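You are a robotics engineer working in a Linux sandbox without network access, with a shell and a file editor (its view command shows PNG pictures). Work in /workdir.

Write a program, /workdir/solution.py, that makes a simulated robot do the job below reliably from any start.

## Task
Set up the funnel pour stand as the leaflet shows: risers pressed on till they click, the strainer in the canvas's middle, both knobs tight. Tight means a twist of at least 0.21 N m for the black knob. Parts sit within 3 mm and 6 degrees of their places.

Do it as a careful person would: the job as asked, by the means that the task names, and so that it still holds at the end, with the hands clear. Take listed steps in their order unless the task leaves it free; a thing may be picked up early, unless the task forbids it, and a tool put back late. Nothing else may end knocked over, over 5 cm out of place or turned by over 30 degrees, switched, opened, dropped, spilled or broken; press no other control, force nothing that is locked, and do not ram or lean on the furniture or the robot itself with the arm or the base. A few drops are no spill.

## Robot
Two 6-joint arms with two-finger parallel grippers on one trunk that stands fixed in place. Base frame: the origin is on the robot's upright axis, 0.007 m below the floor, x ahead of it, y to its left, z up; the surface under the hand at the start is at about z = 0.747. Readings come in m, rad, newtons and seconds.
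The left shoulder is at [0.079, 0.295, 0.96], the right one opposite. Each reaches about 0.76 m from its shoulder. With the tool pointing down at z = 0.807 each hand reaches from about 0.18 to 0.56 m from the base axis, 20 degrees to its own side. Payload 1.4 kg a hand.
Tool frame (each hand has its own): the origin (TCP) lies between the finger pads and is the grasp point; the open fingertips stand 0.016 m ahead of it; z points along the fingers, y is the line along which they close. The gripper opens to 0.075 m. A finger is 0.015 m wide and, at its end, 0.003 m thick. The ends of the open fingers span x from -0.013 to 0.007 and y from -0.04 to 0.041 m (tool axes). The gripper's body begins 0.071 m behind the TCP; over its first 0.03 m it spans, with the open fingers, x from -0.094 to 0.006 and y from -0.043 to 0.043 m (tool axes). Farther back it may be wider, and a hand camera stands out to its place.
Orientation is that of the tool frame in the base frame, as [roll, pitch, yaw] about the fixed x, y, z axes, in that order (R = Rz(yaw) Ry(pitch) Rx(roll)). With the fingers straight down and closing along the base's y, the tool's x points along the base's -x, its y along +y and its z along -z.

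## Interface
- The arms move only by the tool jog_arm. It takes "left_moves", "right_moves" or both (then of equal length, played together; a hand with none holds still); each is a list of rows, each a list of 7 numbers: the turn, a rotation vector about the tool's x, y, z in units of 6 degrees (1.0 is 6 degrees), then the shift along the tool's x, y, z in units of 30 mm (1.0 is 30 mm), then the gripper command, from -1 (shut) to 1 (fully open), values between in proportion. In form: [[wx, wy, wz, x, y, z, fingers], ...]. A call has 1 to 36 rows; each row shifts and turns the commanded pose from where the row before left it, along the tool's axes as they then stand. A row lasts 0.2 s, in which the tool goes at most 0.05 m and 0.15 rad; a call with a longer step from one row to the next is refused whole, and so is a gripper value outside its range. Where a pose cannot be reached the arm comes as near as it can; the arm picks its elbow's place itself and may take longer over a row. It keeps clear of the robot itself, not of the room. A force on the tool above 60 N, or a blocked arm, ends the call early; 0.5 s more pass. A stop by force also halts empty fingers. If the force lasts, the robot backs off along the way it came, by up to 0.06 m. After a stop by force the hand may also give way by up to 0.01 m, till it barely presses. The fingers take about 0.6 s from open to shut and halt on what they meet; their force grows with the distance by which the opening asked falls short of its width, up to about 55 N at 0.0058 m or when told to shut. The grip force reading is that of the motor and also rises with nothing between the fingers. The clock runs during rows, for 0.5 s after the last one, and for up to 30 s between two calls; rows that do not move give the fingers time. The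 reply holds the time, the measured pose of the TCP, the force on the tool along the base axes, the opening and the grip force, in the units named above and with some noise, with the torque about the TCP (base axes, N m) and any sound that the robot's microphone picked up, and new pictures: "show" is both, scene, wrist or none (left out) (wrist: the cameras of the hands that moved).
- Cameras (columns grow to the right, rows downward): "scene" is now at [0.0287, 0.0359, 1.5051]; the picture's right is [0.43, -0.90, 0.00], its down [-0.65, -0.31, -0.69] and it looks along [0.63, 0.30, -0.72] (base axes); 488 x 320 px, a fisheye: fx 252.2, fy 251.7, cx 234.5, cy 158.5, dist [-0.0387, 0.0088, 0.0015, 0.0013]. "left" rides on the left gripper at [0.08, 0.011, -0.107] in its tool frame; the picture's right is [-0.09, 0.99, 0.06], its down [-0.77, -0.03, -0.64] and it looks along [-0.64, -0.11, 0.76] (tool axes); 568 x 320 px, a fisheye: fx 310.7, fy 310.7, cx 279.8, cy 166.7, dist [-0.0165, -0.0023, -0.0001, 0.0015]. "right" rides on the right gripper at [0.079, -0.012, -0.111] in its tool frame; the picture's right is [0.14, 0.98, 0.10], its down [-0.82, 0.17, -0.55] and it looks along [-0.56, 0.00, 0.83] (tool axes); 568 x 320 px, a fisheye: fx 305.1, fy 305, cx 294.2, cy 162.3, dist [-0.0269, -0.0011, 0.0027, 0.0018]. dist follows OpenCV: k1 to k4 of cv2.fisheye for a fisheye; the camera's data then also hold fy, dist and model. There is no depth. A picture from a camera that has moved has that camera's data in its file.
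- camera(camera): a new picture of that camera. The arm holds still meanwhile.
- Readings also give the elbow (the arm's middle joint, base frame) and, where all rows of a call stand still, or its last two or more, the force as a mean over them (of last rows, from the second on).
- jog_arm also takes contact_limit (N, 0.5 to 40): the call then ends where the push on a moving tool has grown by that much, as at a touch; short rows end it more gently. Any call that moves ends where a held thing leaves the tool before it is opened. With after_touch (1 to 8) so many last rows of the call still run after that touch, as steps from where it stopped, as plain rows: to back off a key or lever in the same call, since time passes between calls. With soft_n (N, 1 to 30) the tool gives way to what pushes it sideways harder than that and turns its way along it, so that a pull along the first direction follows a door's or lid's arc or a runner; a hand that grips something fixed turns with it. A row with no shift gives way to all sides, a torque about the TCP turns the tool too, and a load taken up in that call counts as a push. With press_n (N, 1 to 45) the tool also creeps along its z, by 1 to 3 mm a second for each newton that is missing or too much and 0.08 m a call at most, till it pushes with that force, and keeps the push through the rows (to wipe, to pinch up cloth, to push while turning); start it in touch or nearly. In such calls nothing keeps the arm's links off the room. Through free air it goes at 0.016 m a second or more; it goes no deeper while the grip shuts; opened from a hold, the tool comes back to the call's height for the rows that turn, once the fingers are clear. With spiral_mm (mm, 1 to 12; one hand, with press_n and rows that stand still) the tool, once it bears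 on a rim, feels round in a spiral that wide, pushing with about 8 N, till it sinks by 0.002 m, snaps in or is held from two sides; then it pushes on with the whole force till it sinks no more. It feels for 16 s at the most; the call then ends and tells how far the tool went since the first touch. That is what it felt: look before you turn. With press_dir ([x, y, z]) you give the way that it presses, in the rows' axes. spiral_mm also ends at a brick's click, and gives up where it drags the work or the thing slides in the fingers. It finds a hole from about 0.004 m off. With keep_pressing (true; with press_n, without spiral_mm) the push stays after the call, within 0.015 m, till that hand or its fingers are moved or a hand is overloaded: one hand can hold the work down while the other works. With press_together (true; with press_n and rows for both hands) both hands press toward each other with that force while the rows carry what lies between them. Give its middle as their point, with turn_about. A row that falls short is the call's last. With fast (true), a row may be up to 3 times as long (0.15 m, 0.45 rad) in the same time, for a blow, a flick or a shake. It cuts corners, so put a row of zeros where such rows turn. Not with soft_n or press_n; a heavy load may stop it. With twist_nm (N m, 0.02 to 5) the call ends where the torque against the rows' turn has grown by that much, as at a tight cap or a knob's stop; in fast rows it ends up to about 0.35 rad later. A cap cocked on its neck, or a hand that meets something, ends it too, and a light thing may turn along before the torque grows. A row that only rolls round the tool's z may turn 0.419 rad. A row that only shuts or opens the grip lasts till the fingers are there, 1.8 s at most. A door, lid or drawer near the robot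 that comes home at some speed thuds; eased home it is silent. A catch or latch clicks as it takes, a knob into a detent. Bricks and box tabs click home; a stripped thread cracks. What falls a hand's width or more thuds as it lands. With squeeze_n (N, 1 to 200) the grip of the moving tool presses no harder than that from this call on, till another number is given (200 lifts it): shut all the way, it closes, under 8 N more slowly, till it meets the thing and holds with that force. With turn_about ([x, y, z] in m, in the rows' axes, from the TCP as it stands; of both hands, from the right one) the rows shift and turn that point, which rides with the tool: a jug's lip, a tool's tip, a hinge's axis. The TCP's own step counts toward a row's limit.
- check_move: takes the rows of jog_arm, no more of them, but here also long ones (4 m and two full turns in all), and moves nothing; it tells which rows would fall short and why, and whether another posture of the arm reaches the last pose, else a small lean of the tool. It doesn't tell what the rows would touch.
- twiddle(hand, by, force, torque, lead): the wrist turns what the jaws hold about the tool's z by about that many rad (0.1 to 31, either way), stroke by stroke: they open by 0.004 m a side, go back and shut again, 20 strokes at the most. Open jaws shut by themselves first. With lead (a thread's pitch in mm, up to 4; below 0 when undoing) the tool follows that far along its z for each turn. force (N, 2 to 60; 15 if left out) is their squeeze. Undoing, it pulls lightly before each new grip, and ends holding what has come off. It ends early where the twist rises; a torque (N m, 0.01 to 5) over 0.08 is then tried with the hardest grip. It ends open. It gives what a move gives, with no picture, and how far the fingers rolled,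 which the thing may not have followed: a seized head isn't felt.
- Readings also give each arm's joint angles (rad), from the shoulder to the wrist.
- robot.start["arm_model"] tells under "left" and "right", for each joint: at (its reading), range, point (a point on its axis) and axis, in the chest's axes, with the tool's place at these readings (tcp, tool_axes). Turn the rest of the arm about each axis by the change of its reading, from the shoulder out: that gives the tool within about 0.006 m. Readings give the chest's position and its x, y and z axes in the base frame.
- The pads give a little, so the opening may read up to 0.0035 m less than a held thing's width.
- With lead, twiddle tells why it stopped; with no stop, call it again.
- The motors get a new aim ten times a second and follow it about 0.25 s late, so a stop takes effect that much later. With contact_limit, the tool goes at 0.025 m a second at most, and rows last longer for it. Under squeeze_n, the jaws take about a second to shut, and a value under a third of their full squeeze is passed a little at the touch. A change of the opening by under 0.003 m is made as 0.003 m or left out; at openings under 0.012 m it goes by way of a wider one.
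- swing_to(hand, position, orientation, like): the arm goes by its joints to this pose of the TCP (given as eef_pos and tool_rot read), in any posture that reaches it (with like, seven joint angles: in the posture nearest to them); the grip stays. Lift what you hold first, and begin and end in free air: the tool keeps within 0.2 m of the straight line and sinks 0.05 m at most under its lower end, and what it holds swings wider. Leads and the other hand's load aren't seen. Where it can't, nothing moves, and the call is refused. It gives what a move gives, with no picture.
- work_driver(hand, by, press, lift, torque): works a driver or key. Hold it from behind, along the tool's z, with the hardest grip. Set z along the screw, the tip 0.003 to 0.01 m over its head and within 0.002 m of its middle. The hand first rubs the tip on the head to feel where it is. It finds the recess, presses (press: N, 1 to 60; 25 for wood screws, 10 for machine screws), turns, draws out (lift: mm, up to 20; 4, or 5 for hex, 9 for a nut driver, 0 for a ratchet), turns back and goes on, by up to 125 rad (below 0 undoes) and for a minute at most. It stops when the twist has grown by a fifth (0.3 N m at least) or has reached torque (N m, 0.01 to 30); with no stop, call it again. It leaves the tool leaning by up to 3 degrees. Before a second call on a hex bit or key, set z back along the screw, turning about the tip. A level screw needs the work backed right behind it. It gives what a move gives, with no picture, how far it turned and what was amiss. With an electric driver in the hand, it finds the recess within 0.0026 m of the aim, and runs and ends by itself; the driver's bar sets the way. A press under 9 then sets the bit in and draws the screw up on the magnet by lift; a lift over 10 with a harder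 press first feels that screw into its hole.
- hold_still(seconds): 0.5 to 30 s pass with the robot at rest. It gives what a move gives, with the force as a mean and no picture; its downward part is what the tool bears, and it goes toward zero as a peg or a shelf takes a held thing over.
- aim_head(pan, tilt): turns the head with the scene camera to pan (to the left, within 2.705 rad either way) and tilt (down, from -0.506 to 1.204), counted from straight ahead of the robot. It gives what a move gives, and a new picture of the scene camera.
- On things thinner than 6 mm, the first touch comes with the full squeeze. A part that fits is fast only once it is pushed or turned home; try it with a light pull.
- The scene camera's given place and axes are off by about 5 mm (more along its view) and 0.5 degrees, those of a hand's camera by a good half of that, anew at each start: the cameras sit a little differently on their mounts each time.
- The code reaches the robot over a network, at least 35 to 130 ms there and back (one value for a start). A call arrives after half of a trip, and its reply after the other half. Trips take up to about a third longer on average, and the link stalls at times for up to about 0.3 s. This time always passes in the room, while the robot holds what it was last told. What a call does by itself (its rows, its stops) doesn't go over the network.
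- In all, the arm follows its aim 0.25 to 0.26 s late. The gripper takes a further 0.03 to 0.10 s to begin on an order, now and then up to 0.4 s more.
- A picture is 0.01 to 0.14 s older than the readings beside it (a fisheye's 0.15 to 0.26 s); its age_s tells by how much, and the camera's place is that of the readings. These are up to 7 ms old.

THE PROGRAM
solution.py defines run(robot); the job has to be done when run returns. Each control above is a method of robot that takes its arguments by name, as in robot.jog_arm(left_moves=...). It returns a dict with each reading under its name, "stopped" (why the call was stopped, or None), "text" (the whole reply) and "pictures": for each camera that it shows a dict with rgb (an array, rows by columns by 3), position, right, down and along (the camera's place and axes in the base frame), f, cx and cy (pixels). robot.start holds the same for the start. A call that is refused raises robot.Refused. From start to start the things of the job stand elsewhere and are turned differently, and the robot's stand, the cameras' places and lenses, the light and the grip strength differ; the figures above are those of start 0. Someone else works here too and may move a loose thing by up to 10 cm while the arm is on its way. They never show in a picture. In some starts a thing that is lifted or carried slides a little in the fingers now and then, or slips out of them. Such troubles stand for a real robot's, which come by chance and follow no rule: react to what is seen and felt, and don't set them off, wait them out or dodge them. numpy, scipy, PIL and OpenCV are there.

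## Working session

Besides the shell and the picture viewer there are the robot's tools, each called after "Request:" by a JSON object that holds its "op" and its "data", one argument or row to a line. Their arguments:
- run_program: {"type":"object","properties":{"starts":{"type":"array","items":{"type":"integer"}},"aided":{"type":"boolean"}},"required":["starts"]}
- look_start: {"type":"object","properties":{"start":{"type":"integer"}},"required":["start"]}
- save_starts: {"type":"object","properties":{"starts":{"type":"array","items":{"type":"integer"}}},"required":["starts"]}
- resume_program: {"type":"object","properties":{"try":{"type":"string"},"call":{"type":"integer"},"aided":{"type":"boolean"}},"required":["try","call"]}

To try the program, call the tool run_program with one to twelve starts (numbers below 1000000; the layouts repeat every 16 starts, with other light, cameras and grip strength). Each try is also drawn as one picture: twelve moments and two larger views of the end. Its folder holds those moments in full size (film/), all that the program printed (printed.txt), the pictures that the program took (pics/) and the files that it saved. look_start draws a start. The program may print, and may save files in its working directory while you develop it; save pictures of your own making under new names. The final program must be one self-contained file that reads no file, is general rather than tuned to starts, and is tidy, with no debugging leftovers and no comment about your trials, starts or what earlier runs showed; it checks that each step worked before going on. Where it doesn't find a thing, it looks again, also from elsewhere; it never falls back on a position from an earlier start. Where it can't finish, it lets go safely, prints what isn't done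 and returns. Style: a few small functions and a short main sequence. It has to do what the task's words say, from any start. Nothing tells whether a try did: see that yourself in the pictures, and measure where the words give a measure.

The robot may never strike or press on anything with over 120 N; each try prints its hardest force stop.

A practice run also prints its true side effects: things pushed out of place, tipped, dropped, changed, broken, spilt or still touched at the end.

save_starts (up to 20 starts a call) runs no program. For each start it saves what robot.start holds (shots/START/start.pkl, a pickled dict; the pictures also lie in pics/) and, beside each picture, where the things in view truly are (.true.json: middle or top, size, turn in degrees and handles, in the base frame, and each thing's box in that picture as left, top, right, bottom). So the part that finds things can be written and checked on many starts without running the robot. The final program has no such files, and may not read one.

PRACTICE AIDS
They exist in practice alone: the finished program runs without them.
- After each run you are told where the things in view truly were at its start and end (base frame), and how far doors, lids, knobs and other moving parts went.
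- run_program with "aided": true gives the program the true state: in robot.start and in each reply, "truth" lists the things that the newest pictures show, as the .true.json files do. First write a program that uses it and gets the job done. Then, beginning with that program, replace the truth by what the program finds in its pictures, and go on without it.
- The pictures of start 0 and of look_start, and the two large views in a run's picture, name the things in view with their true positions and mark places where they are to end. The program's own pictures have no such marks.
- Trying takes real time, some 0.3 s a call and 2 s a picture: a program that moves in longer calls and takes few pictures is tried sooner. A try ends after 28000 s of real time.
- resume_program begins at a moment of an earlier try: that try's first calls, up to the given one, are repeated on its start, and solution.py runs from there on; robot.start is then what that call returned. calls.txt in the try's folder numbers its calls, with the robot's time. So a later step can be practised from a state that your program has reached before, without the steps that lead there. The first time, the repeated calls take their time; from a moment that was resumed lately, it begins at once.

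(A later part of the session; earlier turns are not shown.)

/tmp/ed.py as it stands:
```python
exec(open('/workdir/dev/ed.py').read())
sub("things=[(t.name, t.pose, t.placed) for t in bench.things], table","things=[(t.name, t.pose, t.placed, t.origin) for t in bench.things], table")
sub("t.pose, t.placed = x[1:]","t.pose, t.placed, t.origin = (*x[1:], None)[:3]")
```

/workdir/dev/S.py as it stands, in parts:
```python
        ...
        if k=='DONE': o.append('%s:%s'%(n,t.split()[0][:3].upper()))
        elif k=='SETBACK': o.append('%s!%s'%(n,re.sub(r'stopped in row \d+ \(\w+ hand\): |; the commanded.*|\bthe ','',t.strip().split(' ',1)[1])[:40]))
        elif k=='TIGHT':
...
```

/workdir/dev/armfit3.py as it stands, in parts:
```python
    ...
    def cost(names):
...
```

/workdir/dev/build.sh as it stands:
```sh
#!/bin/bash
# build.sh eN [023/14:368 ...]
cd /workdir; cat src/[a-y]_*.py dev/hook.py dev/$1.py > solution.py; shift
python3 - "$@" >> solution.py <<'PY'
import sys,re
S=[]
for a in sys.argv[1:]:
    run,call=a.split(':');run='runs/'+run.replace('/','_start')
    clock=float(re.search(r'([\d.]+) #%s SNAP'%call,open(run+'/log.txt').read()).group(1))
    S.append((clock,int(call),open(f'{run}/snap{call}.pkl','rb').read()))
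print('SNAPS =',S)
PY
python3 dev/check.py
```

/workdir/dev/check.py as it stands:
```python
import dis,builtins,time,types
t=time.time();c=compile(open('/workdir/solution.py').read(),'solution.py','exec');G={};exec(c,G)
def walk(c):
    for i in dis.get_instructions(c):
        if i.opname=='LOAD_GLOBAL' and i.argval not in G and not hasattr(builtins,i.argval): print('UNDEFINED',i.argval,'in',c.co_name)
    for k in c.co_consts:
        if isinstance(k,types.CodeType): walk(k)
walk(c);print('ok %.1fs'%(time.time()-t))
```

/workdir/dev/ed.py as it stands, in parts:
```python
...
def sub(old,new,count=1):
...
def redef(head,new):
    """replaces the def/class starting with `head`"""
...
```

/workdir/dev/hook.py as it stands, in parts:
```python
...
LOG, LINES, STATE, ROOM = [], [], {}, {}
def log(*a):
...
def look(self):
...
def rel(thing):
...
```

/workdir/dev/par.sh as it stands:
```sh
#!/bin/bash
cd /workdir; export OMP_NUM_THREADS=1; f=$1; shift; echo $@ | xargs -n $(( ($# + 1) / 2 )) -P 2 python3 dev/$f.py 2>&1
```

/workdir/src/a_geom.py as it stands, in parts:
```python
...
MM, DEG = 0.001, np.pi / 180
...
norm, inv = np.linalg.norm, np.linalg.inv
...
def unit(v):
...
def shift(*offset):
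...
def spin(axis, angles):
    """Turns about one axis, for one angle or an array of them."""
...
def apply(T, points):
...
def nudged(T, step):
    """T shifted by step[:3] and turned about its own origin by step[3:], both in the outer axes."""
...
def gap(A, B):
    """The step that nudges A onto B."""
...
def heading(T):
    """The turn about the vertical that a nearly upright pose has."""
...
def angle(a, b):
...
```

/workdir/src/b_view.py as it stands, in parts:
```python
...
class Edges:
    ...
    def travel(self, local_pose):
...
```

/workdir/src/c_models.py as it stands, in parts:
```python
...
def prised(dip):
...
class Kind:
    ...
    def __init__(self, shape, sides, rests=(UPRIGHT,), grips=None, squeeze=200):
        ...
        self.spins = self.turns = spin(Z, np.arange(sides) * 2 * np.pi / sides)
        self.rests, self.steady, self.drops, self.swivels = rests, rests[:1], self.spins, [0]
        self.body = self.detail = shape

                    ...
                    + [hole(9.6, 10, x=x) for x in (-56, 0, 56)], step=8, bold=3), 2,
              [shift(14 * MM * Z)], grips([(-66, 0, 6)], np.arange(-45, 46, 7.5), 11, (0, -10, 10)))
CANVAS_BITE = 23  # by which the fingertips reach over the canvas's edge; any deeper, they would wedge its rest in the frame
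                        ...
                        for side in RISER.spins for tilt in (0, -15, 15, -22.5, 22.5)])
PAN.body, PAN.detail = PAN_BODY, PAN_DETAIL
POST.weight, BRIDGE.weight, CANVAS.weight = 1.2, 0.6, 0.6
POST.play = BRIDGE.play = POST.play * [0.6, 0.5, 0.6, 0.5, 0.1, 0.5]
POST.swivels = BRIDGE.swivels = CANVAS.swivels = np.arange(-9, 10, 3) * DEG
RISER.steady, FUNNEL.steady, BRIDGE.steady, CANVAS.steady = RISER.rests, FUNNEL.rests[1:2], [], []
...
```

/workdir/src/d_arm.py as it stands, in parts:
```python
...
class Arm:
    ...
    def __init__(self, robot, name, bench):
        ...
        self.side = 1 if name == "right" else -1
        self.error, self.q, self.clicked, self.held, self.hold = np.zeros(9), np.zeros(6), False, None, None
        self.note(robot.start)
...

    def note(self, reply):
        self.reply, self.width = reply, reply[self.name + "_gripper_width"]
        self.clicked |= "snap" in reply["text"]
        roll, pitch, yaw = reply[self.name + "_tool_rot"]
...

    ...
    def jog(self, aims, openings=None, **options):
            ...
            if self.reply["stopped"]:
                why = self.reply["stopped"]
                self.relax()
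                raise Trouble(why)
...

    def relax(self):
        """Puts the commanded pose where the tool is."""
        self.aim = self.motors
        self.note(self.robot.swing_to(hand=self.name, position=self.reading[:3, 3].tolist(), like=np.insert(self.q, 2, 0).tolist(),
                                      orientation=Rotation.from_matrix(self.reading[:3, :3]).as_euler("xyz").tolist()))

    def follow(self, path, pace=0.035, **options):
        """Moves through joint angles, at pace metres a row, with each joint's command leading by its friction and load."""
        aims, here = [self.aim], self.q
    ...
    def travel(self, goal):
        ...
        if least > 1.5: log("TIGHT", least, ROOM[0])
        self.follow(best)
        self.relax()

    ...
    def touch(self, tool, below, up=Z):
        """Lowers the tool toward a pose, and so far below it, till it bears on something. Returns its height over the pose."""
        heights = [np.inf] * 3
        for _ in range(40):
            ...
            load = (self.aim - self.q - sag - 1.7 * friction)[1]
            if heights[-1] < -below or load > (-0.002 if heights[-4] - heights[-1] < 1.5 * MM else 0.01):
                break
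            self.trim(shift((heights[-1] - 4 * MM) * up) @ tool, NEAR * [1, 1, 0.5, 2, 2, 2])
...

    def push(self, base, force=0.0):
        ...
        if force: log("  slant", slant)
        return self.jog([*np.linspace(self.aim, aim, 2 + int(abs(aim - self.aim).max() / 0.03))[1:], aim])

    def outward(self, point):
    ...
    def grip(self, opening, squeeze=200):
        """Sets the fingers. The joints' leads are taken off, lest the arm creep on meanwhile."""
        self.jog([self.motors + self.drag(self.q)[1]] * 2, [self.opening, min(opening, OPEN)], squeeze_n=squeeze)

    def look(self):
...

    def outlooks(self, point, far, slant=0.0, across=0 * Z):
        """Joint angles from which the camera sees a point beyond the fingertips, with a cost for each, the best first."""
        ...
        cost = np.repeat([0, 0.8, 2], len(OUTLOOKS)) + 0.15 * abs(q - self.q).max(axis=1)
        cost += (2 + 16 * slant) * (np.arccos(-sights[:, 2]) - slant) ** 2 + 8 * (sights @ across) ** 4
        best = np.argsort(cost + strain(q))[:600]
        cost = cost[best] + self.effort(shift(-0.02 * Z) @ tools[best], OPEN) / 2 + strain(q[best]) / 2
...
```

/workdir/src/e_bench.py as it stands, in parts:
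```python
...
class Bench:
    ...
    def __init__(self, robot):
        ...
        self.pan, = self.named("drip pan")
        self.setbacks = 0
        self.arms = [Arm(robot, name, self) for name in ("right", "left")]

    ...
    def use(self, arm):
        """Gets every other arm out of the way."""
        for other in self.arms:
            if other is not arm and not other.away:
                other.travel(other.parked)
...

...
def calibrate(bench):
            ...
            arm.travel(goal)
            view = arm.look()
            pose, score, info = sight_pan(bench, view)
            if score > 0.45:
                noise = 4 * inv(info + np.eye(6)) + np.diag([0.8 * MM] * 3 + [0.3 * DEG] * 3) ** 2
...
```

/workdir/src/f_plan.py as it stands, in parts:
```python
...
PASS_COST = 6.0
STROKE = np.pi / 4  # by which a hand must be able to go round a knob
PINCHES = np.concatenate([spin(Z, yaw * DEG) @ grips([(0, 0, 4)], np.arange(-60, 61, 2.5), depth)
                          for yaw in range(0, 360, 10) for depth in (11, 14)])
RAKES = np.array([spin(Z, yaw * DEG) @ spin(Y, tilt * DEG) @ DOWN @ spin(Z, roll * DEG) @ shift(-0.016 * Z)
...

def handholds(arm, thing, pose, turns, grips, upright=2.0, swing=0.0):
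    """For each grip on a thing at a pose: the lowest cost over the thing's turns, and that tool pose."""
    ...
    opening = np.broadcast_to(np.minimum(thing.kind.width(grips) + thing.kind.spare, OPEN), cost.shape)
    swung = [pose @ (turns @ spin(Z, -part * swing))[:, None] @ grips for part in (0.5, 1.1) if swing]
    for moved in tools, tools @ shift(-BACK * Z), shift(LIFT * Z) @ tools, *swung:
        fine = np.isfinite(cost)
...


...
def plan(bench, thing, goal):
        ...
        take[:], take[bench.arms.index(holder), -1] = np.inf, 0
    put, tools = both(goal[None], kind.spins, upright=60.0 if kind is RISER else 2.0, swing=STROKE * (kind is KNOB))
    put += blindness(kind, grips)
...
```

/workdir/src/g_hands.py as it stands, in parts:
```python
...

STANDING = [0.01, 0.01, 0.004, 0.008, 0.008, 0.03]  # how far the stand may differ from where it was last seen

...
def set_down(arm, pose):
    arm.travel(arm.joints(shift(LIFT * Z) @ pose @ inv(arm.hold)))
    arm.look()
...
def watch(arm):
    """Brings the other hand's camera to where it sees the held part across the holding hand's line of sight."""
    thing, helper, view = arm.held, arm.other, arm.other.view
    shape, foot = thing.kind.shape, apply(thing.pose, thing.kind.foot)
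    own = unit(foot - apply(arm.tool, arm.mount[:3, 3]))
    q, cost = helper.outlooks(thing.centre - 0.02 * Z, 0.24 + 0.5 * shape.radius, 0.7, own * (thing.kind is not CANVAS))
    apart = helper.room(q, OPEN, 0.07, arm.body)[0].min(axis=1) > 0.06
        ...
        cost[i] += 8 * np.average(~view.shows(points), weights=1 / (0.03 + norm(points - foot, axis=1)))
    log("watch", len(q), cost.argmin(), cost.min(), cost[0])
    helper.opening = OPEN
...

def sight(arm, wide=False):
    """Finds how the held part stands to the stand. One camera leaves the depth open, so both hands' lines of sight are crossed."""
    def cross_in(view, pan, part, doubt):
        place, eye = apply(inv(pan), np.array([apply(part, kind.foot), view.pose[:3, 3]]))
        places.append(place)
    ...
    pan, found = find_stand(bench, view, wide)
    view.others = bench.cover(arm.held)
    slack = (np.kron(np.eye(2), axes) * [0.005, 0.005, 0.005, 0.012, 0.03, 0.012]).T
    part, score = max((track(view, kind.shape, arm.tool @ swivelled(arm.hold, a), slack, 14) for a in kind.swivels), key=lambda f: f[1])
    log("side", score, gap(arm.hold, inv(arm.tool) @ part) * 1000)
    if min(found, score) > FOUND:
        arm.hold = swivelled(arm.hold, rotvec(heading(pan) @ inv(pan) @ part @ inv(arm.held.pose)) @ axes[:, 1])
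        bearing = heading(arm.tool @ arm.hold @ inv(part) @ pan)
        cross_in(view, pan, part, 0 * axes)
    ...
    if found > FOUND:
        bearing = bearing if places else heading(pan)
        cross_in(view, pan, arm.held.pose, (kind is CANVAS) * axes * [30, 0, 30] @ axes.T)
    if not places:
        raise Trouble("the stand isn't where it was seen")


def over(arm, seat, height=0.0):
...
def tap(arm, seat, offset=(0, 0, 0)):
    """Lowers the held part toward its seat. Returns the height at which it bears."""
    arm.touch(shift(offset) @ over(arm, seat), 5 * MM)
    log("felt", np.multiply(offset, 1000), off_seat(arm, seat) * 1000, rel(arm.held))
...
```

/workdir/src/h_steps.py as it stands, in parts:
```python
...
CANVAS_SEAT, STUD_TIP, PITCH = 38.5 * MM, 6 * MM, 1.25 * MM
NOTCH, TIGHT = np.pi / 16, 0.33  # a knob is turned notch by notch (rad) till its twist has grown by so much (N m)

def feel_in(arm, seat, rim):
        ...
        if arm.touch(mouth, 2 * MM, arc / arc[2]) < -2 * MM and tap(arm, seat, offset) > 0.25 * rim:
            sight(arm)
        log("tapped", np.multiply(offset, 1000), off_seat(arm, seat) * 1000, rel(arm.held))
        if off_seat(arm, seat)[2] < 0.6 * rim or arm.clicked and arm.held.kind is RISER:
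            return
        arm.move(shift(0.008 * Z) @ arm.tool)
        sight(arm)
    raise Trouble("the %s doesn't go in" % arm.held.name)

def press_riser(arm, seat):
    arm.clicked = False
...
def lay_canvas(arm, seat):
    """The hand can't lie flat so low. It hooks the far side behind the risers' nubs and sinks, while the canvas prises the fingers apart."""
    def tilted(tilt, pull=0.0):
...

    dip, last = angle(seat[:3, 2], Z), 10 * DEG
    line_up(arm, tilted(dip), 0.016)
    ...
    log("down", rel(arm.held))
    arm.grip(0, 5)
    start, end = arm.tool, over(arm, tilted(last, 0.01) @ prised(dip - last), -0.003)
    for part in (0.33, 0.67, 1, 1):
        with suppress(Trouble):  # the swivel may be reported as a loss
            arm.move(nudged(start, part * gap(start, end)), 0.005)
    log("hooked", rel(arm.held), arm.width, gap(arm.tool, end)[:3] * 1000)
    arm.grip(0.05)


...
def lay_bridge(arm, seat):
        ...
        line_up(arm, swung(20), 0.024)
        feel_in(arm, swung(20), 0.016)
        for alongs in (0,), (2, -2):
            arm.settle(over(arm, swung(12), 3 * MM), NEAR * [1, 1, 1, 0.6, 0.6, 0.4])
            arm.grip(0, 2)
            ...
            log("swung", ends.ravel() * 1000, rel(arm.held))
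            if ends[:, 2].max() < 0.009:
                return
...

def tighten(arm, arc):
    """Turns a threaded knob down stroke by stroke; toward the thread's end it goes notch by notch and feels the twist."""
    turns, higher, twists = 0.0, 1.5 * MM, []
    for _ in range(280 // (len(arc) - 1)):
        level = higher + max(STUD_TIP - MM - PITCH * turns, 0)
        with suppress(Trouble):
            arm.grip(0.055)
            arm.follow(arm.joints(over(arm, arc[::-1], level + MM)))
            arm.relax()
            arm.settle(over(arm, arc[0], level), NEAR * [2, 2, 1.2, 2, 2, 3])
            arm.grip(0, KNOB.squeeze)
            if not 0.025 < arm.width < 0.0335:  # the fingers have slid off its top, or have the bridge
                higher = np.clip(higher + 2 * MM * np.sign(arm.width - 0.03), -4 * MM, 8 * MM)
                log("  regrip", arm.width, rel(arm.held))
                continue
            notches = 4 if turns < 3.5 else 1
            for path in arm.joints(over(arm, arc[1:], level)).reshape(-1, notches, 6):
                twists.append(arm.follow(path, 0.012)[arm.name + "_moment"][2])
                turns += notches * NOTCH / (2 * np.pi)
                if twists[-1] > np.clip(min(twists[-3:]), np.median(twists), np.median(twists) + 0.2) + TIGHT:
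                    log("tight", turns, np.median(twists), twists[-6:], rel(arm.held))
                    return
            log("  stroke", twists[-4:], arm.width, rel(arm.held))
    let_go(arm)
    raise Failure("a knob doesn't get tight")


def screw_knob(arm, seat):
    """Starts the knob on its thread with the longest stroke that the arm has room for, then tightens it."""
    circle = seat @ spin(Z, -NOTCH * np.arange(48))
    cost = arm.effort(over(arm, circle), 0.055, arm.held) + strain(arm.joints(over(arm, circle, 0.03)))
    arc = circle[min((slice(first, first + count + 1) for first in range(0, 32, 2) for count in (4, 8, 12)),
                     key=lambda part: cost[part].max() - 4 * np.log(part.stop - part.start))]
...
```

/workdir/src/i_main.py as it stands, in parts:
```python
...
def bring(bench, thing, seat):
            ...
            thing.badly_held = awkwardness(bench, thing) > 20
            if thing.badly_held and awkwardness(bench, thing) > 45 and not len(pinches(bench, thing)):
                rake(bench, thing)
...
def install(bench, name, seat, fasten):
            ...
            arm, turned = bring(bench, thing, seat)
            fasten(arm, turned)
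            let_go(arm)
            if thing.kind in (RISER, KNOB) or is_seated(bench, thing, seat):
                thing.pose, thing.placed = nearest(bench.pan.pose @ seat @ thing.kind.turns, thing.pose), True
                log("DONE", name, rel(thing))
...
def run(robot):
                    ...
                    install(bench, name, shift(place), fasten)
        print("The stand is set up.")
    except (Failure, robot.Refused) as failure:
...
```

```bash
cd /workdir && grep -H "SETBACK" runs/0[4-5]*_start*/log.txt | sed 's/runs\///; s/\/log.txt: *[0-9.]* / /; s/; the commanded.*//; s/stopped in row [0-9]* //' | awk '{$2="";print}' | grep -E "left the tool|isn't where|to be found" | sort | uniq -c | cut -c1-130; cat dev/ed.py; cat dev/short.py dev/late.py; cat dev/hook.py
```

```text
      1 046_start0  SETBACK canvas (left hand): the held thing left the tool
      1 046_start0  SETBACK post (left hand): the held thing left the tool
     10 046_start1  SETBACK riser the riser isn't to be found
      1 046_start1  SETBACK riser the riser isn't where it was seen
      3 046_start13  SETBACK canvas (left hand): the held thing left the tool
      3 046_start13  SETBACK canvas (right hand): the held thing left the tool
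      2 046_start13  SETBACK canvas the canvas isn't where it was seen
      1 046_start3  SETBACK canvas (right hand): the held thing left the tool
      3 046_start3  SETBACK canvas the canvas isn't where it was seen
      8 047_start11  SETBACK purple funnel the purple funnel isn't to be found
      2 047_start13  SETBACK bridge the stand isn't where it was seen
      1 047_start14  SETBACK bridge the stand isn't where it was seen
      1 047_start14  SETBACK knob (right hand): the held thing left the tool
      1 047_start14  SETBACK knob the knob isn't to be found
      5 047_start14  SETBACK knob the stand isn't where it was seen
      3 047_start14  SETBACK post the stand isn't where it was seen
      6 047_start3  SETBACK post the post isn't to be found
      3 047_start3  SETBACK post the stand isn't where it was seen
      4 047_start5  SETBACK bridge the bridge isn't to be found
      2 047_start5  SETBACK bridge the stand isn't where it was seen
      1 047_start5  SETBACK post the post isn't where it was seen
      4 047_start6  SETBACK knob the knob isn't where it was seen
      3 047_start6  SETBACK post the stand isn't where it was seen
      4 047_start9  SETBACK post the stand isn't where it was seen
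      2 052_start10  SETBACK riser the riser isn't where it was seen
      1 052_start11  SETBACK post (left hand): the held thing left the tool
      9 052_start11  SETBACK post the post isn't to be found
      1 052_start12  SETBACK riser the riser isn't to be found
      1 052_start12  SETBACK riser the riser isn't where it was seen
      3 052_start12  SETBACK riser the stand isn't where it was seen
      4 052_start2  SETBACK riser the stand isn't where it was seen
      5 052_start7  SETBACK canvas the canvas isn't where it was seen
      7 055_start4  SETBACK riser the stand isn't where it was seen
      1 055_start7  SETBACK bridge the bridge isn't to be found
      6 055_start7  SETBACK bridge the bridge isn't where it was seen
      1 055_start7  SETBACK canvas (right hand): the held thing left the tool
import glob
def sub(old,new,count=1):
    hits=[f for f in glob.glob('/workdir/src/*.py')+['/workdir/dev/hook.py'] if old in open(f).read()]
    assert len(hits)==1 and open(hits[0]).read().count(old)==count,(old,hits)
    s=open(hits[0]).read();open(hits[0],'w').write(s.replace(old,new))
def redef(head,new):
    """replaces the def/class starting with `head`"""
    hits=[f for f in glob.glob('/workdir/src/*.py')+['/workdir/dev/hook.py'] if '\n'+head in open(f).read()];assert len(hits)==1,(head,hits)
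    L=open(hits[0]).read().split('\n');i=[k for k,l in enumerate(L) if l.startswith(head)];assert len(i)==1,(head,i);i=i[0]
    ind=len(head)-len(head.lstrip());j=i+1
    while j<len(L) and (not L[j].strip() or len(L[j])-len(L[j].lstrip())>ind): j+=1
    while not L[j-1].strip(): j-=1
    L[i:j]=new.strip('\n').split('\n') if new else [];open(hits[0],'w').write('\n'.join(L))
STEPS = [(STEPS[0][0], STEPS[0][1], STEPS[0][2])]
_let_go = let_go
def let_go(arm):
    _let_go(arm); P = STATE['P']; arm.look(); log('PAN moved', gap(P, STATE['P']) * 1000); raise TimeoutError
run = wrap(run)
STEPS = STEPS[3:]
run = wrap(run)

# ---- development hooks
import pickle, time, traceback
np.set_printoptions(precision=2, suppress=True, linewidth=220)
np.set_printoptions(precision=1)
LOG, LINES, STATE, ROOM = [], [], {}, {}
def log(*a):
    open('log.txt', 'a').write("%6.1f #%d " % (STATE.get('clock', 0), STATE.get('calls', 0)) + " ".join("%.3f" % x if isinstance(x, float) else str(x) for x in a) + "\n")
class Spy:
    def __init__(s, robot): s.r = robot; s.start = robot.start; s.Refused = robot.Refused; s.see(robot.start)
    def see(s, r):
        STATE['clock'] = r.get('clock', STATE.get('clock', 0))
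        if r.get('truth'):
            STATE['truth'] = r['truth']
            for t in r['truth']:
                if t['name'] == 'drip pan': STATE['P'] = true_pose(t, PAN)
    def __getattr__(s, n):
        def call(**k):
            STATE['calls'] = STATE.get('calls', 0) + 1
            if STATE['calls'] > STATE.get('cap', 1e9) or STATE['clock'] > STATE.get('until', 1e9): raise TimeoutError('cap')
            if LOG and 'things' in LOG[-1]: LOG[-1]['after'] = [(t.name, t.pose) for t in STATE['bench'].things]
            r = getattr(s.r, n)(**k); s.see(r)
            if LOG: pickle.dump(LOG.pop(), open('log.pkl', 'ab'))
            LOG.append(dict(n=n, k=k, r=r, i=STATE['calls']))
            if 'clock' in r:
                extra = [l for l in r['text'].split('\n') if not l.startswith(('clock', 'left_', 'right_', 'chest', 'head', 'left joints', 'right joints'))]
                extra = [l for l in extra if not ('so far' in l and l in LINES)]; LINES.extend(l for l in extra if 'so far' in l)
                if extra: log('   >', n, ' | '.join(extra))
            return r
        return call
_look = Arm.look
def look(self):
    v = _look(self); b = STATE['bench'] = self.bench
    LOG[-1].update(pose=v.pose, tool=self.tool, width=self.width, q=self.q, aim=self.aim, mount=self.mount, table=b.table, things=[(t.name, t.pose) for t in b.things], tag=STATE.get('tag'), held=self.held and self.held.name, hold=self.hold)
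    return v
Arm.look = look
def true_pose(t, kind):
    return shift(t['centre']) @ spin(Z, (t['yaw'] + (180 if kind is POST else 0)) * DEG) @ spin(Y, t['tilt'] * DEG) @ shift(-kind.shape.centre[2] * Z)
KINDS = {'drip pan': PAN, 'primed canvas': CANVAS, 'pink strainer': STRAINER, 'square post': POST, 'oak bridge': BRIDGE, 'purple funnel': FUNNEL, 'white funnel': FUNNEL, 'teal funnel': FUNNEL, 'yellow riser': RISER, 'black knob': KNOB, 'funnel stand': STAND}
def wrap(main):
    def run(robot):
        try: main(Spy(robot))
        except Exception: print(traceback.format_exc().split('\n')[-2][:100]); log(' / '.join(l.strip()[20:] for l in traceback.format_exc().split('\n') if 'File' in l), traceback.format_exc().split('\n')[-2])
        finally:
            import resource
            log('cpu', int(time.process_time()), 'MB', resource.getrusage(0).ru_maxrss // 1000); pickle.dump(LOG.pop(), open('log.pkl', 'ab'))
    return run
PANS = [(.50,.19),(.45,-.01),(.59,.04),(.42,.065),(.54,-.02),(.45,.05),(.50,.25),(.56,-.06),(.54,-.10),(.56,.03),(.56,.045),(.40,.11),(.555,-.07),(.45,.03),(.46,.03),(.47,.08)]
YAWS = [-89,-84,88,-91,83,-83,-73,-79,-88,-74,-77,-87,-90,90,76,-97]
def layout(P):
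    return int(np.argmin(norm(np.array(PANS) - P[:2, 3], axis=1) * 300 + abs(np.array(YAWS) - np.arctan2(P[1, 0], P[0, 0]) / DEG)))
def truly(thing):
    c = [true_pose(t, thing.kind) for t in STATE.get('truth', []) if thing.name in t['name']]
    return min(c, key=lambda T: norm(T[:3, 3] - thing.pose[:3, 3])) if c else None
def rel(thing):
    T = truly(thing)
    if T is None or 'P' not in STATE: return ''
    T = inv(STATE['P']) @ T
    b = STATE['bench']; c = thing.kind.shape.centre; B = inv(b.pan.pose) @ (b.holder.tool @ b.holder.hold if b.holder and b.holder.held is thing else thing.pose)
    return 'TRUE %s tilt %.0f yaw %.0f ERR %s' % ((apply(T, c) - c).round(4) * 1000, angle(T[:3, 2], Z) / DEG, np.arctan2(T[1, 0], T[0, 0]) / DEG, (apply(B, c) - apply(T, c)).round(4) * 1000)
def snap(bench, tag):
    S = dict(things=[(t.name, t.pose, t.placed, t.origin) for t in bench.things], table=bench.table, top=bench.top, P=STATE.get('P'), off=bench.head_error,
             arms=[dict({k: getattr(a, k) for k in ('error', 'aim', 'opening', 'hold', 'mount')}, held=a.held and bench.things.index(a.held)) for a in bench.arms])
    pickle.dump(S, open('snap%d.pkl' % (STATE['calls']), 'wb')); log('SNAP', tag)
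def unsnap(robot):
    _, STATE['calls'], S = min(SNAPS, key=lambda s: abs(s[0] - robot.start['clock'])); S = pickle.loads(S)
    robot.start['pictures'] = {h: robot.camera(camera=h)['pictures'][h] for h in ('left', 'right')}
    STATE['bench'] = bench = Bench(robot); bench.things += [Thing('support', k, WOOD) for k in (REST, TRESTLE)]
    for t, x in zip(bench.things, S['things']): t.pose, t.placed, t.origin = (*x[1:], None)[:3]
    bench.table, bench.top, STATE['P'], bench.head_error = S['table'], S['top'], S['P'], S['off']
    for a, d in zip(bench.arms, S['arms']):
        a.__dict__.update(d); a.held = a.held and bench.things[a.held]; a.note(robot.start)
    return bench
```

```bash
cd /workdir && python3 - <<'E'
import re,glob
for f in sorted(glob.glob('/workdir/runs/055_start*/log.txt')):
    out=[];cur=[]
    for l in open(f):
        m=re.search(r' push (\d+) \[\s*\S+\s+\S+\s+(\S+).*\[(.*)\]',l)
        if m: cur.append(f"{m.group(1)}:{float(m.group(2)):.0f}/{float(m.group(3).split(',')[2]):.0f}")
        if 'DONE riser' in l or 'SETBACK riser' in l: out.append(' '.join(cur[-(1 if 'DONE' in l else 7):])+('' if 'DONE' in l else '!'));cur=[]
    print(f[18:-8],' | '.join(out[:5]))
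E
```

```text
start1 28:-5/26 | 20:-1/2 28:-2/3 34:-2/3 40:-1/3 45:-2/4 50:-1/2 54:-2/3! | 28:-9/26 | 40:-7/36 | 28:-6/25
start11 20:-2/18 | 28:-3/26 | 20:-3/18 | 34:-4/31
start12 40:-21/34 | 34:-18/29 | 40:-18/35 | 34:-14/29
start13 28:-8/26 | 28:-6/25 | 40:-9/37 | 40:-10/36
start14 20:-3/20 28:-7/26 34:-16/29 40:-22/32 45:-24/36 50:-25/39 54:-26/42! | 20:-5/18 28:-8/26 34:-14/30 40:-15/34 45:-16/39 50:-18/43 54:-19/46! | 40:-19/33 | 20:-2/17 28:-5/26 34:-15/28 40:-18/34 45:-18/37 50:-20/42 54:-20/45! | 20:-3/18 28:-5/25 34:-11/29 40:-12/36 45:-13/40 50:-14/44 54:-14/48!
start2 40:-21/35 | 40:-28/34 | 20:-8/18 28:-11/25 34:-20/29 40:-21/34 45:-25/38 50:-25/42 54:-25/46! | 20:-4/20 28:-7/27 34:-14/29 40:-16/34 45:-17/39 50:-18/44 54:-19/48! | 20:-4/17 28:-7/24 34:-16/28 40:-18/33 45:-19/38 50:-20/42 54:-21/46!
start3 20:-2/20 | 12:-4/10 |  | 12:-2/11
start4 6:-0/7 |  | 6:-0/6 12:-1/10 20:-2/19 28:-5/27 34:-11/30 40:-11/36 45:-12/40! | ! | !
start5 40:-16/36 | 45:-14/40 | 40:-11/35 | 40:-10/34
start7 12:-2/10 | 12:-3/11 | 12:-1/12 | 6:-3/7
start8 12:-3/12 | 34:-18/28 | 20:-3/17 | 20:-4/19
start9 28:-15/24 | 12:-3/12 | 20:-5/18 | 12:-2/12
```

```bash
cd /workdir && cp -r src /tmp/src_bak5 && cat > /tmp/e1.py <<'E'
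exec(open('/workdir/dev/ed.py').read())
# click heard by either arm
sub("self.error, self.q, self.clicked, self.held, self.hold = np.zeros(9), np.zeros(6), False, None, None","self.error, self.q, self.held, self.hold = np.zeros(9), np.zeros(6), None, None")
sub('self.clicked |= "snap"','self.bench.clicked |= "snap"')
sub("        self.setbacks = 0\n","        self.setbacks, self.clicked, self.latest, self.doubts = 0, False, None, []\n")
# relax
redef("    def relax(",'''    def relax(self):
        """Puts the commanded pose where the tool is."""
        with suppress(self.robot.Refused):
            aim, turned = self.motors, Rotation.from_matrix(self.reading[:3, :3]).as_euler("xyz")
            self.note(self.robot.swing_to(hand=self.name, position=self.reading[:3, 3].tolist(), orientation=turned.tolist(),
                                          like=np.insert(self.q, 2, 0).tolist()))
            self.aim = aim
''')
sub('''                why = self.reply["stopped"]
''','''                why, self.aim = self.reply["stopped"], self.motors
''')
# ramp
sub('''        return self.jog([*np.linspace(self.aim, aim, 2 + int(abs(aim - self.aim).max() / 0.03))[1:], aim])
''','''        self.ramp(aim, self.opening)
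''')
sub('''        self.jog([self.motors + self.drag(self.q)[1]] * 2, [self.opening, min(opening, OPEN)], squeeze_n=squeeze)
''','''        self.ramp(self.motors + self.drag(self.q)[1], min(opening, OPEN), squeeze_n=squeeze)
''')
sub('''    def relax(self):''','''    def ramp(self, aim, opening, **options):
        """Brings the command to these joint angles, then sets the fingers."""
        aims = np.linspace(self.aim, aim, 2 + int(abs(aim - self.aim).max() / 0.03))[1:]
        self.jog([*aims, aim], [self.opening] * len(aims) + [opening], **options)

    def relax(self):''')
# touch
sub("heights = [np.inf] * 3","heights = [np.inf] * 8")
sub('''            if heights[-1] < -below or load > (-0.002 if heights[-4] - heights[-1] < 1.5 * MM else 0.01):
''','''            slow, stuck = np.subtract([heights[-4], heights[-9]], heights[-1]) < 1.5 * MM
            if heights[-1] < -below or stuck or load > (-0.002 if slow else 0.01):
''')
# outlooks
sub("def outlooks(self, point, far, slant=0.0, across=0 * Z):","def outlooks(self, point, far, slant=0.0, penalty=lambda sights: 0):")
sub(" + 8 * (sights @ across) ** 4\n"," + penalty(sights)\n")
sub('''    thing, helper, view = arm.held, arm.other, arm.other.view
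''','''    def penalty(sights):
        alongside, swivel_hidden = (sights @ own) ** 4, np.maximum(0.55 - abs(sights @ arm.tool[:3, 1]), 0) ** 2
        return 8 * alongside * (thing.kind is not CANVAS) + 25 * swivel_hidden * (thing.kind is POST)

    thing, helper, view = arm.held, arm.other, arm.other.view
''')
sub("0.7, own * (thing.kind is not CANVAS))","0.7, penalty)")
sub('log("watch", len(q), cost.argmin(), cost.min(), cost[0])','log("watch", len(q), cost.argmin(), cost.min(), cost[0], unit(foot - apply(helper.frames(q[cost.argmin()])[2], helper.mount[:3, 3])) @ arm.tool[:3, 1])')
# parking order
sub('''        self.follow(best)
''','''        self.bench.latest = self
        self.follow(best)
''')
sub('''        """Gets every other arm out of the way."""
        for other in self.arms:
''','''        """Gets every other arm out of the way; the one that came last goes first."""
        for other in sorted(self.arms, key=lambda other: other is not self.latest):
''')
sub("    arm.travel(arm.joints(shift(LIFT * Z) @ pose @ inv(arm.hold)))","    arm.bench.use(arm).travel(arm.joints(shift(LIFT * Z) @ pose @ inv(arm.hold)))")
# pinches, rake
sub("np.arange(-60, 61, 2.5), depth)\n","np.arange(-60, 61, 2.5), depth, (0, -15, 15))\n")
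sub("            if thing.badly_held and awkwardness(bench, thing) > 45 and not len(pinches(bench, thing)):","            if thing.centre[0] > 0.45 and awkwardness(bench, thing) > 45 and not len(pinches(bench, thing)):")
# sways
sub("def handholds(arm, thing, pose, turns, grips, upright=2.0, swing=0.0):","def handholds(arm, thing, pose, turns, grips, upright=2.0, sways=()):")
sub("    swung = [pose @ (turns @ spin(Z, -part * swing))[:, None] @ grips for part in (0.5, 1.1) if swing]\n","    swayed = [pose @ (turns @ sway)[:, None] @ grips for sway in sways]\n")
sub("shift(LIFT * Z) @ tools, *swung:","shift(LIFT * Z) @ tools, *swayed:")
sub("swing=STROKE * (kind is KNOB))","sways=kind.sways)")
sub("STROKE = np.pi / 4  # by which a hand must be able to go round a knob\n","")
sub("self.rests, self.steady, self.drops, self.swivels = rests, rests[:1], self.spins, [0]","self.rests, self.steady, self.drops, self.swivels, self.sways = rests, rests[:1], self.spins, np.zeros(1), []")
sub("grips([(-66, 0, 6)], np.arange(-45, 46, 7.5), 11, (0, -10, 10)))","np.concatenate([grips([(-66, 0, 6)], np.arange(-45, 31, 7.5), 11),\n                                                    grips([(-66, 0, 6)], np.arange(-30, -7, 7.5), 11, (-10, 10, -16, 16))]))")
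sub("PAN.body, PAN.detail =","KNOB.sways, BRIDGE.sways = spin(Z, [-0.4, -0.86]), [shift(BRIDGE.foot + 0.024 * Z) @ spin(Y, -0.1) @ shift(-BRIDGE.foot)]\nPAN.body, PAN.detail =")
# sight
sub('''    part, score = max((track(view, kind.shape, arm.tool @ swivelled(arm.hold, a), slack, 14) for a in kind.swivels), key=lambda f: f[1])
    log("side", score, gap(arm.hold, inv(arm.tool) @ part) * 1000)
''','''    for swivels in kind.swivels, np.add.outer(5 * kind.swivels, kind.swivels[1:-1]).ravel():
        if len(swivels) and (swivels is kind.swivels or score < FOUND < found):
            part, score = max((track(view, kind.shape, arm.tool @ swivelled(arm.hold, a), slack, 14) for a in swivels), key=lambda f: f[1])
            log("side", score, gap(arm.hold, inv(arm.tool) @ part) * 1000)
''')
sub('''    view = arm.look()
    pan, found = find_stand(bench, view, wide and not places)
''','''    view, crossed = arm.look(), bool(places)
    pan, found = find_stand(bench, view, wide and not crossed)
''')
sub("bearing = bearing if places else heading(pan)","bearing = bearing if crossed else heading(pan)")
sub('''        raise Trouble("the stand isn't where it was seen")
''','''        raise Trouble("the stand isn't where it was seen")
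    return crossed
''')
sub('''so both hands' lines of sight are crossed."""''','''so both hands' lines of sight are crossed.

    Tells whether the other hand saw the part."""''')
# taps
sub("    arm.touch(shift(offset) @ over(arm, seat), 5 * MM)","    arm.touch(shift(offset) @ over(arm, seat), TOO_LOW)")
sub("STANDING = [","TOO_LOW = 8 * MM  # a part that sinks so far below its seat has missed it\nSTANDING = [")
sub('''        if off_seat(arm, seat)[2] < 0.6 * rim or arm.clicked and arm.held.kind is RISER:
            return
        arm.move(shift(0.008 * Z) @ arm.tool)
''','''        height = off_seat(arm, seat)[2]
        if -TOO_LOW < height < 0.6 * rim or arm.bench.clicked:
            return
        arm.move(shift((0.008 + max(rim - height, 0)) * Z) @ arm.tool)
''')
redef("def press_riser(",'''def take_by_nub(arm, pose):
    """Moves the fingers up a riser that stands on its peg, till their tips bear on its shoulder."""
    arm.grip(0.044)
    arm.hold = shift(np.array([3, 0, 16]) * MM - apply(arm.hold, 0.03 * Z)) @ arm.hold
    tool = pose @ inv(arm.hold)
    arm.settle(shift(0.01 * Z) @ tool, NEAR * [1.5, 1.5, 1.3, 1, 1, 3])
    arm.grip(0.022)
    height = arm.touch(tool, 0.01)
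    arm.grip(0)
    log("nub", height * 1000, arm.width, rel(arm.held))


def press_riser(arm, seat):
    """Sets the riser on its peg and pushes ever harder till it clicks. For more than the pads would bear, it is taken by its nub."""
    bench = arm.bench
    try:
        line_up(arm, seat, 0.018)
        feel_in(arm, seat, 0.0097)
    except Trouble:
        if not bench.clicked:
            raise
    pose = bench.use(arm).held.pose
    for attempt, forces in enumerate([(6, 12, 20, 28), (14, 28, 34, 40, 45, 50), (28, 40, 45, 50, 54)]):
        if attempt:
            take_by_nub(arm, pose)
        base = arm.q
        for force in *forces, 0:
            with suppress(Trouble):  # a hard push may be reported as a blocked arm
                arm.push(base, force * (not bench.clicked))
            log("push", force, off_seat(arm, seat) * 1000, arm.reply[arm.name + "_wrist_force"], arm.width)
            if bench.clicked:
                return
''')
sub('''    arm.grip(0, 5)
    start, end = arm.tool, over(arm, tilted(last, 0.01) @ prised(dip - last), -0.003)
    for part in (0.33, 0.67, 1, 1):
        with suppress(Trouble):  # the swivel may be reported as a loss
            arm.move(nudged(start, part * gap(start, end)), 0.005)
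    log("hooked", rel(arm.held), arm.width, gap(arm.tool, end)[:3] * 1000)
    arm.grip(0.05)
''','''    arm.grip(0, 3)
    start, (hooked, free) = arm.tool, (over(arm, tilted(last, pull) @ prised(dip - last), -0.003) for pull in (0.01, 0.045))
    P = STATE.get('P', UPRIGHT)
    for goal, pace in *((nudged(start, part * gap(start, hooked)), 0.005) for part in (0.33, 0.67, 1)), (free, 0.01), (free, 0.01):
        if arm.width > 0.008:
            with suppress(Trouble):  # the canvas is meant to leave the fingers
                arm.move(goal, pace)
            log("hooked", rel(arm.held), arm.width, gap(arm.tool, goal)[:3] * 1000, gap(P, STATE.get('P', UPRIGHT))[:2] * 1000)
    arm.hold = inv(arm.tool) @ arm.bench.pan.pose @ tilted(0, 0.003)
''')
sub("dip, last = angle(seat[:3, 2], Z), 10 * DEG","dip, last = angle(seat[:3, 2], Z), 8 * DEG")
sub('''It hooks the far side behind the risers' nubs and sinks, while the canvas prises the fingers apart."""''','''It hooks the far side behind the risers' nubs, sinks with a loose grip and draws the fingers off."""''')
sub('''        feel_in(arm, swung(20), 0.016)
''','''        feel_in(arm, swung(20), 0.016)
        sight(arm)
''')
sub('''            sight(arm)
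            ends =''','''            seen = sight(arm)
            ends =''')
sub("            if ends[:, 2].max() < 0.009:","            if seen and abs(ends[:, 2]).max() < 0.009:")
redef("def tighten(",'''def tighten(arm, arc):
    """Turns a threaded knob down stroke by stroke; toward the thread's end it goes notch by notch and feels the twist.

    The knob is tight when the twist has ended a stroke, and is there again at once in a new grip."""
    turns, higher, twists, stiff = 0.0, 1.5 * MM, [], False
    for _ in range(300 // (len(arc) - 1)):
        level = higher + max(STUD_TIP - MM - PITCH * turns, 0)
        with suppress(Trouble):
            arm.grip(0.055)
            back = arc[norm(arc - inv(arm.bench.pan.pose) @ arm.held.pose, axis=(1, 2)).argmin()::-1]
            arm.follow(arm.joints(over(arm, back, level + MM)))
            arm.relax()
            arm.settle(over(arm, arc[0], level), NEAR * [2, 2, 1.2, 2, 2, 3])
            arm.grip(0, KNOB.squeeze)
            if not 0.025 < arm.width < 0.0335:  # the fingers have slid off its top, or have the bridge
                higher = np.clip(higher + 2 * MM * np.sign(arm.width - 0.03), -4 * MM, 8 * MM)
                log("  regrip", arm.width, rel(arm.held))
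                continue
            notches, retry = 4 if turns < 3.5 else 1, stiff
            for count, path in enumerate(arm.joints(over(arm, arc[1:], level)).reshape(-1, notches, 6)):
                twists.append(arm.follow(path, 0.012)[arm.name + "_moment"][2])
                turns += notches * NOTCH / (2 * np.pi)
                stiff = twists[-1] > np.median(twists) + TIGHT
                if stiff:
                    break
            log("  stroke", count, twists[-4:], arm.width, rel(arm.held))
            if stiff and retry and count < 2:
                log("tight", turns, np.median(twists), twists[-6:], rel(arm.held))
                return
    let_go(arm)
    raise Failure("a knob doesn't get tight")
''')
sub("NOTCH, TIGHT = np.pi / 16, 0.33","NOTCH, TIGHT = np.pi / 16, 0.29")
sub('''            fasten(arm, turned)
            let_go(arm)
            if thing.kind in (RISER, KNOB) or is_seated(bench, thing, seat):
''','''            bench.clicked = False
            fasten(arm, turned)
            let_go(arm)
            if thing.kind is KNOB or thing.kind is RISER and bench.clicked or is_seated(bench, thing, seat):
                if thing.kind is RISER and not bench.clicked:
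                    bench.doubts.append("a riser stands on its peg, but didn't click")
''')
sub('print("The stand is set up.")','print("Not finished: %s." % "; ".join(bench.doubts) if bench.doubts else "The stand is set up.")')
E
python3 /tmp/e1.py && dev/build.sh full && cat src/b_view.py | sed -n 1,230p | grep -n "def \|RESTING =" ; ONLY=bridge dev/par.sh sim1 0 1 2 3 4 5 6 7 8 9 10 11 12 13 14 15 | tr '\n' ' '
```

```text
ok 1.2s
3:RESTING = [0.01, 0.01, 0.004, 0.012, 0.012, 0.2]  # how far a thing on the table may differ from a guess
7:def gradients(rgb):
12:def edginess(gx, gy, nx, ny):
19:def tint(rgb):
28:    def __init__(self, picture):
38:    def pixels(self, local):
43:    def project(self, points):
46:    def rays(self, pixels):
53:    def on_level(self, pixels, z):
57:    def sample(self, image, pixels):
62:    def shows(self, points):
68:    def outline(self, shape, pose):
76:    def edginess(self, pixels, normals):
84:    def __init__(self, view, shape, pose, reach):
95:    def travel(self, local_pose):
98:    def match(self, travel, width):
106:def fit(views, shape, pose, slack, prior=None, widths=(5, 2.5, 1.3)):
129:def slide(view, shape, pose, reach, count=1):
148:def likeness(view, colour, table, points):
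158:def sweep(view, shape, poses, span, coloured):
186:def search(view, thing, centre, span):
208:def stud_first(view, thing, pose):
210:    def evidence(pose):
222:def track(view, shape, pose, slack, reach, spread=(0, 0, 0, 0, 0, 0)):
8: R2/18 0s 0: L2/30 0s 9: L2/25 0s 1: L1/15 0s 10: L2/25 0s 2: L5/34 0s 11: R2/23 0s 3: L1/15 0s 12: R2/25 0s 4: R2/25 0s 13: L1/15 0s 5: L1/15 0s 14: R1/15 0s 6: L3/30 0s 15: L2/15 0s 7: R3/22 0s 
```

```bash
cd /workdir && cat > /tmp/e2.py <<'E'
exec(open('/workdir/dev/ed.py').read())
sub('''    slack = (np.kron(np.eye(2), axes) * [0.005, 0.005, 0.005, 0.012, 0.03, 0.012]).T
    for swivels in kind.swivels, np.add.outer(5 * kind.swivels, kind.swivels[1:-1]).ravel():
        if len(swivels) and (swivels is kind.swivels or score < FOUND < found):
            part, score = max((track(view, kind.shape, arm.tool @ swivelled(arm.hold, a), slack, 14) for a in swivels), key=lambda f: f[1])
            log("side", score, gap(arm.hold, inv(arm.tool) @ part) * 1000)
''','''    part, score = find_held(arm, view, kind.swivel)
    if score < FOUND < found:
        part, score = find_held(arm, view, 5 * kind.swivel)
    log("side", score, gap(arm.hold, inv(arm.tool) @ part) * 1000)
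''')
sub('''    view.others = bench.cover(arm.held)
    part, score''','''    part, score''')
sub('''def sight(arm, wide=False):''','''def find_held(arm, view, swivel):
    """The pose and score of the held part in the other hand's picture; it may have swivelled in the fingers by so many degrees."""
    view.others = arm.bench.cover(arm.held)
    slack = (np.kron(np.eye(2), arm.tool[:3, :3]) * [0.005, 0.005, 0.005, 0.012, 0.03, 0.012]).T
    guesses = [arm.tool @ swivelled(arm.hold, degrees * DEG) for degrees in range(-swivel, swivel + 1, 3)]
    return max((track(view, arm.held.kind.shape, guess, slack, 14) for guess in guesses), key=lambda found: found[1])


def sight(arm, wide=False):''')
sub("self.swivels, self.sways = rests, rests[:1], self.spins, np.zeros(1), []","self.swivel, self.sways = rests, rests[:1], self.spins, 0, []")
sub("POST.swivels = BRIDGE.swivels = CANVAS.swivels = np.arange(-9, 10, 3) * DEG","POST.swivel = BRIDGE.swivel = CANVAS.swivel = 9")
E
python3 /tmp/e2.py && dev/build.sh full; df -h /workdir | tail -1; du -sh runs
```

```text
ok 1.4s
/dev/vda        252G   11G   72G  13% /
8.5G	runs
```

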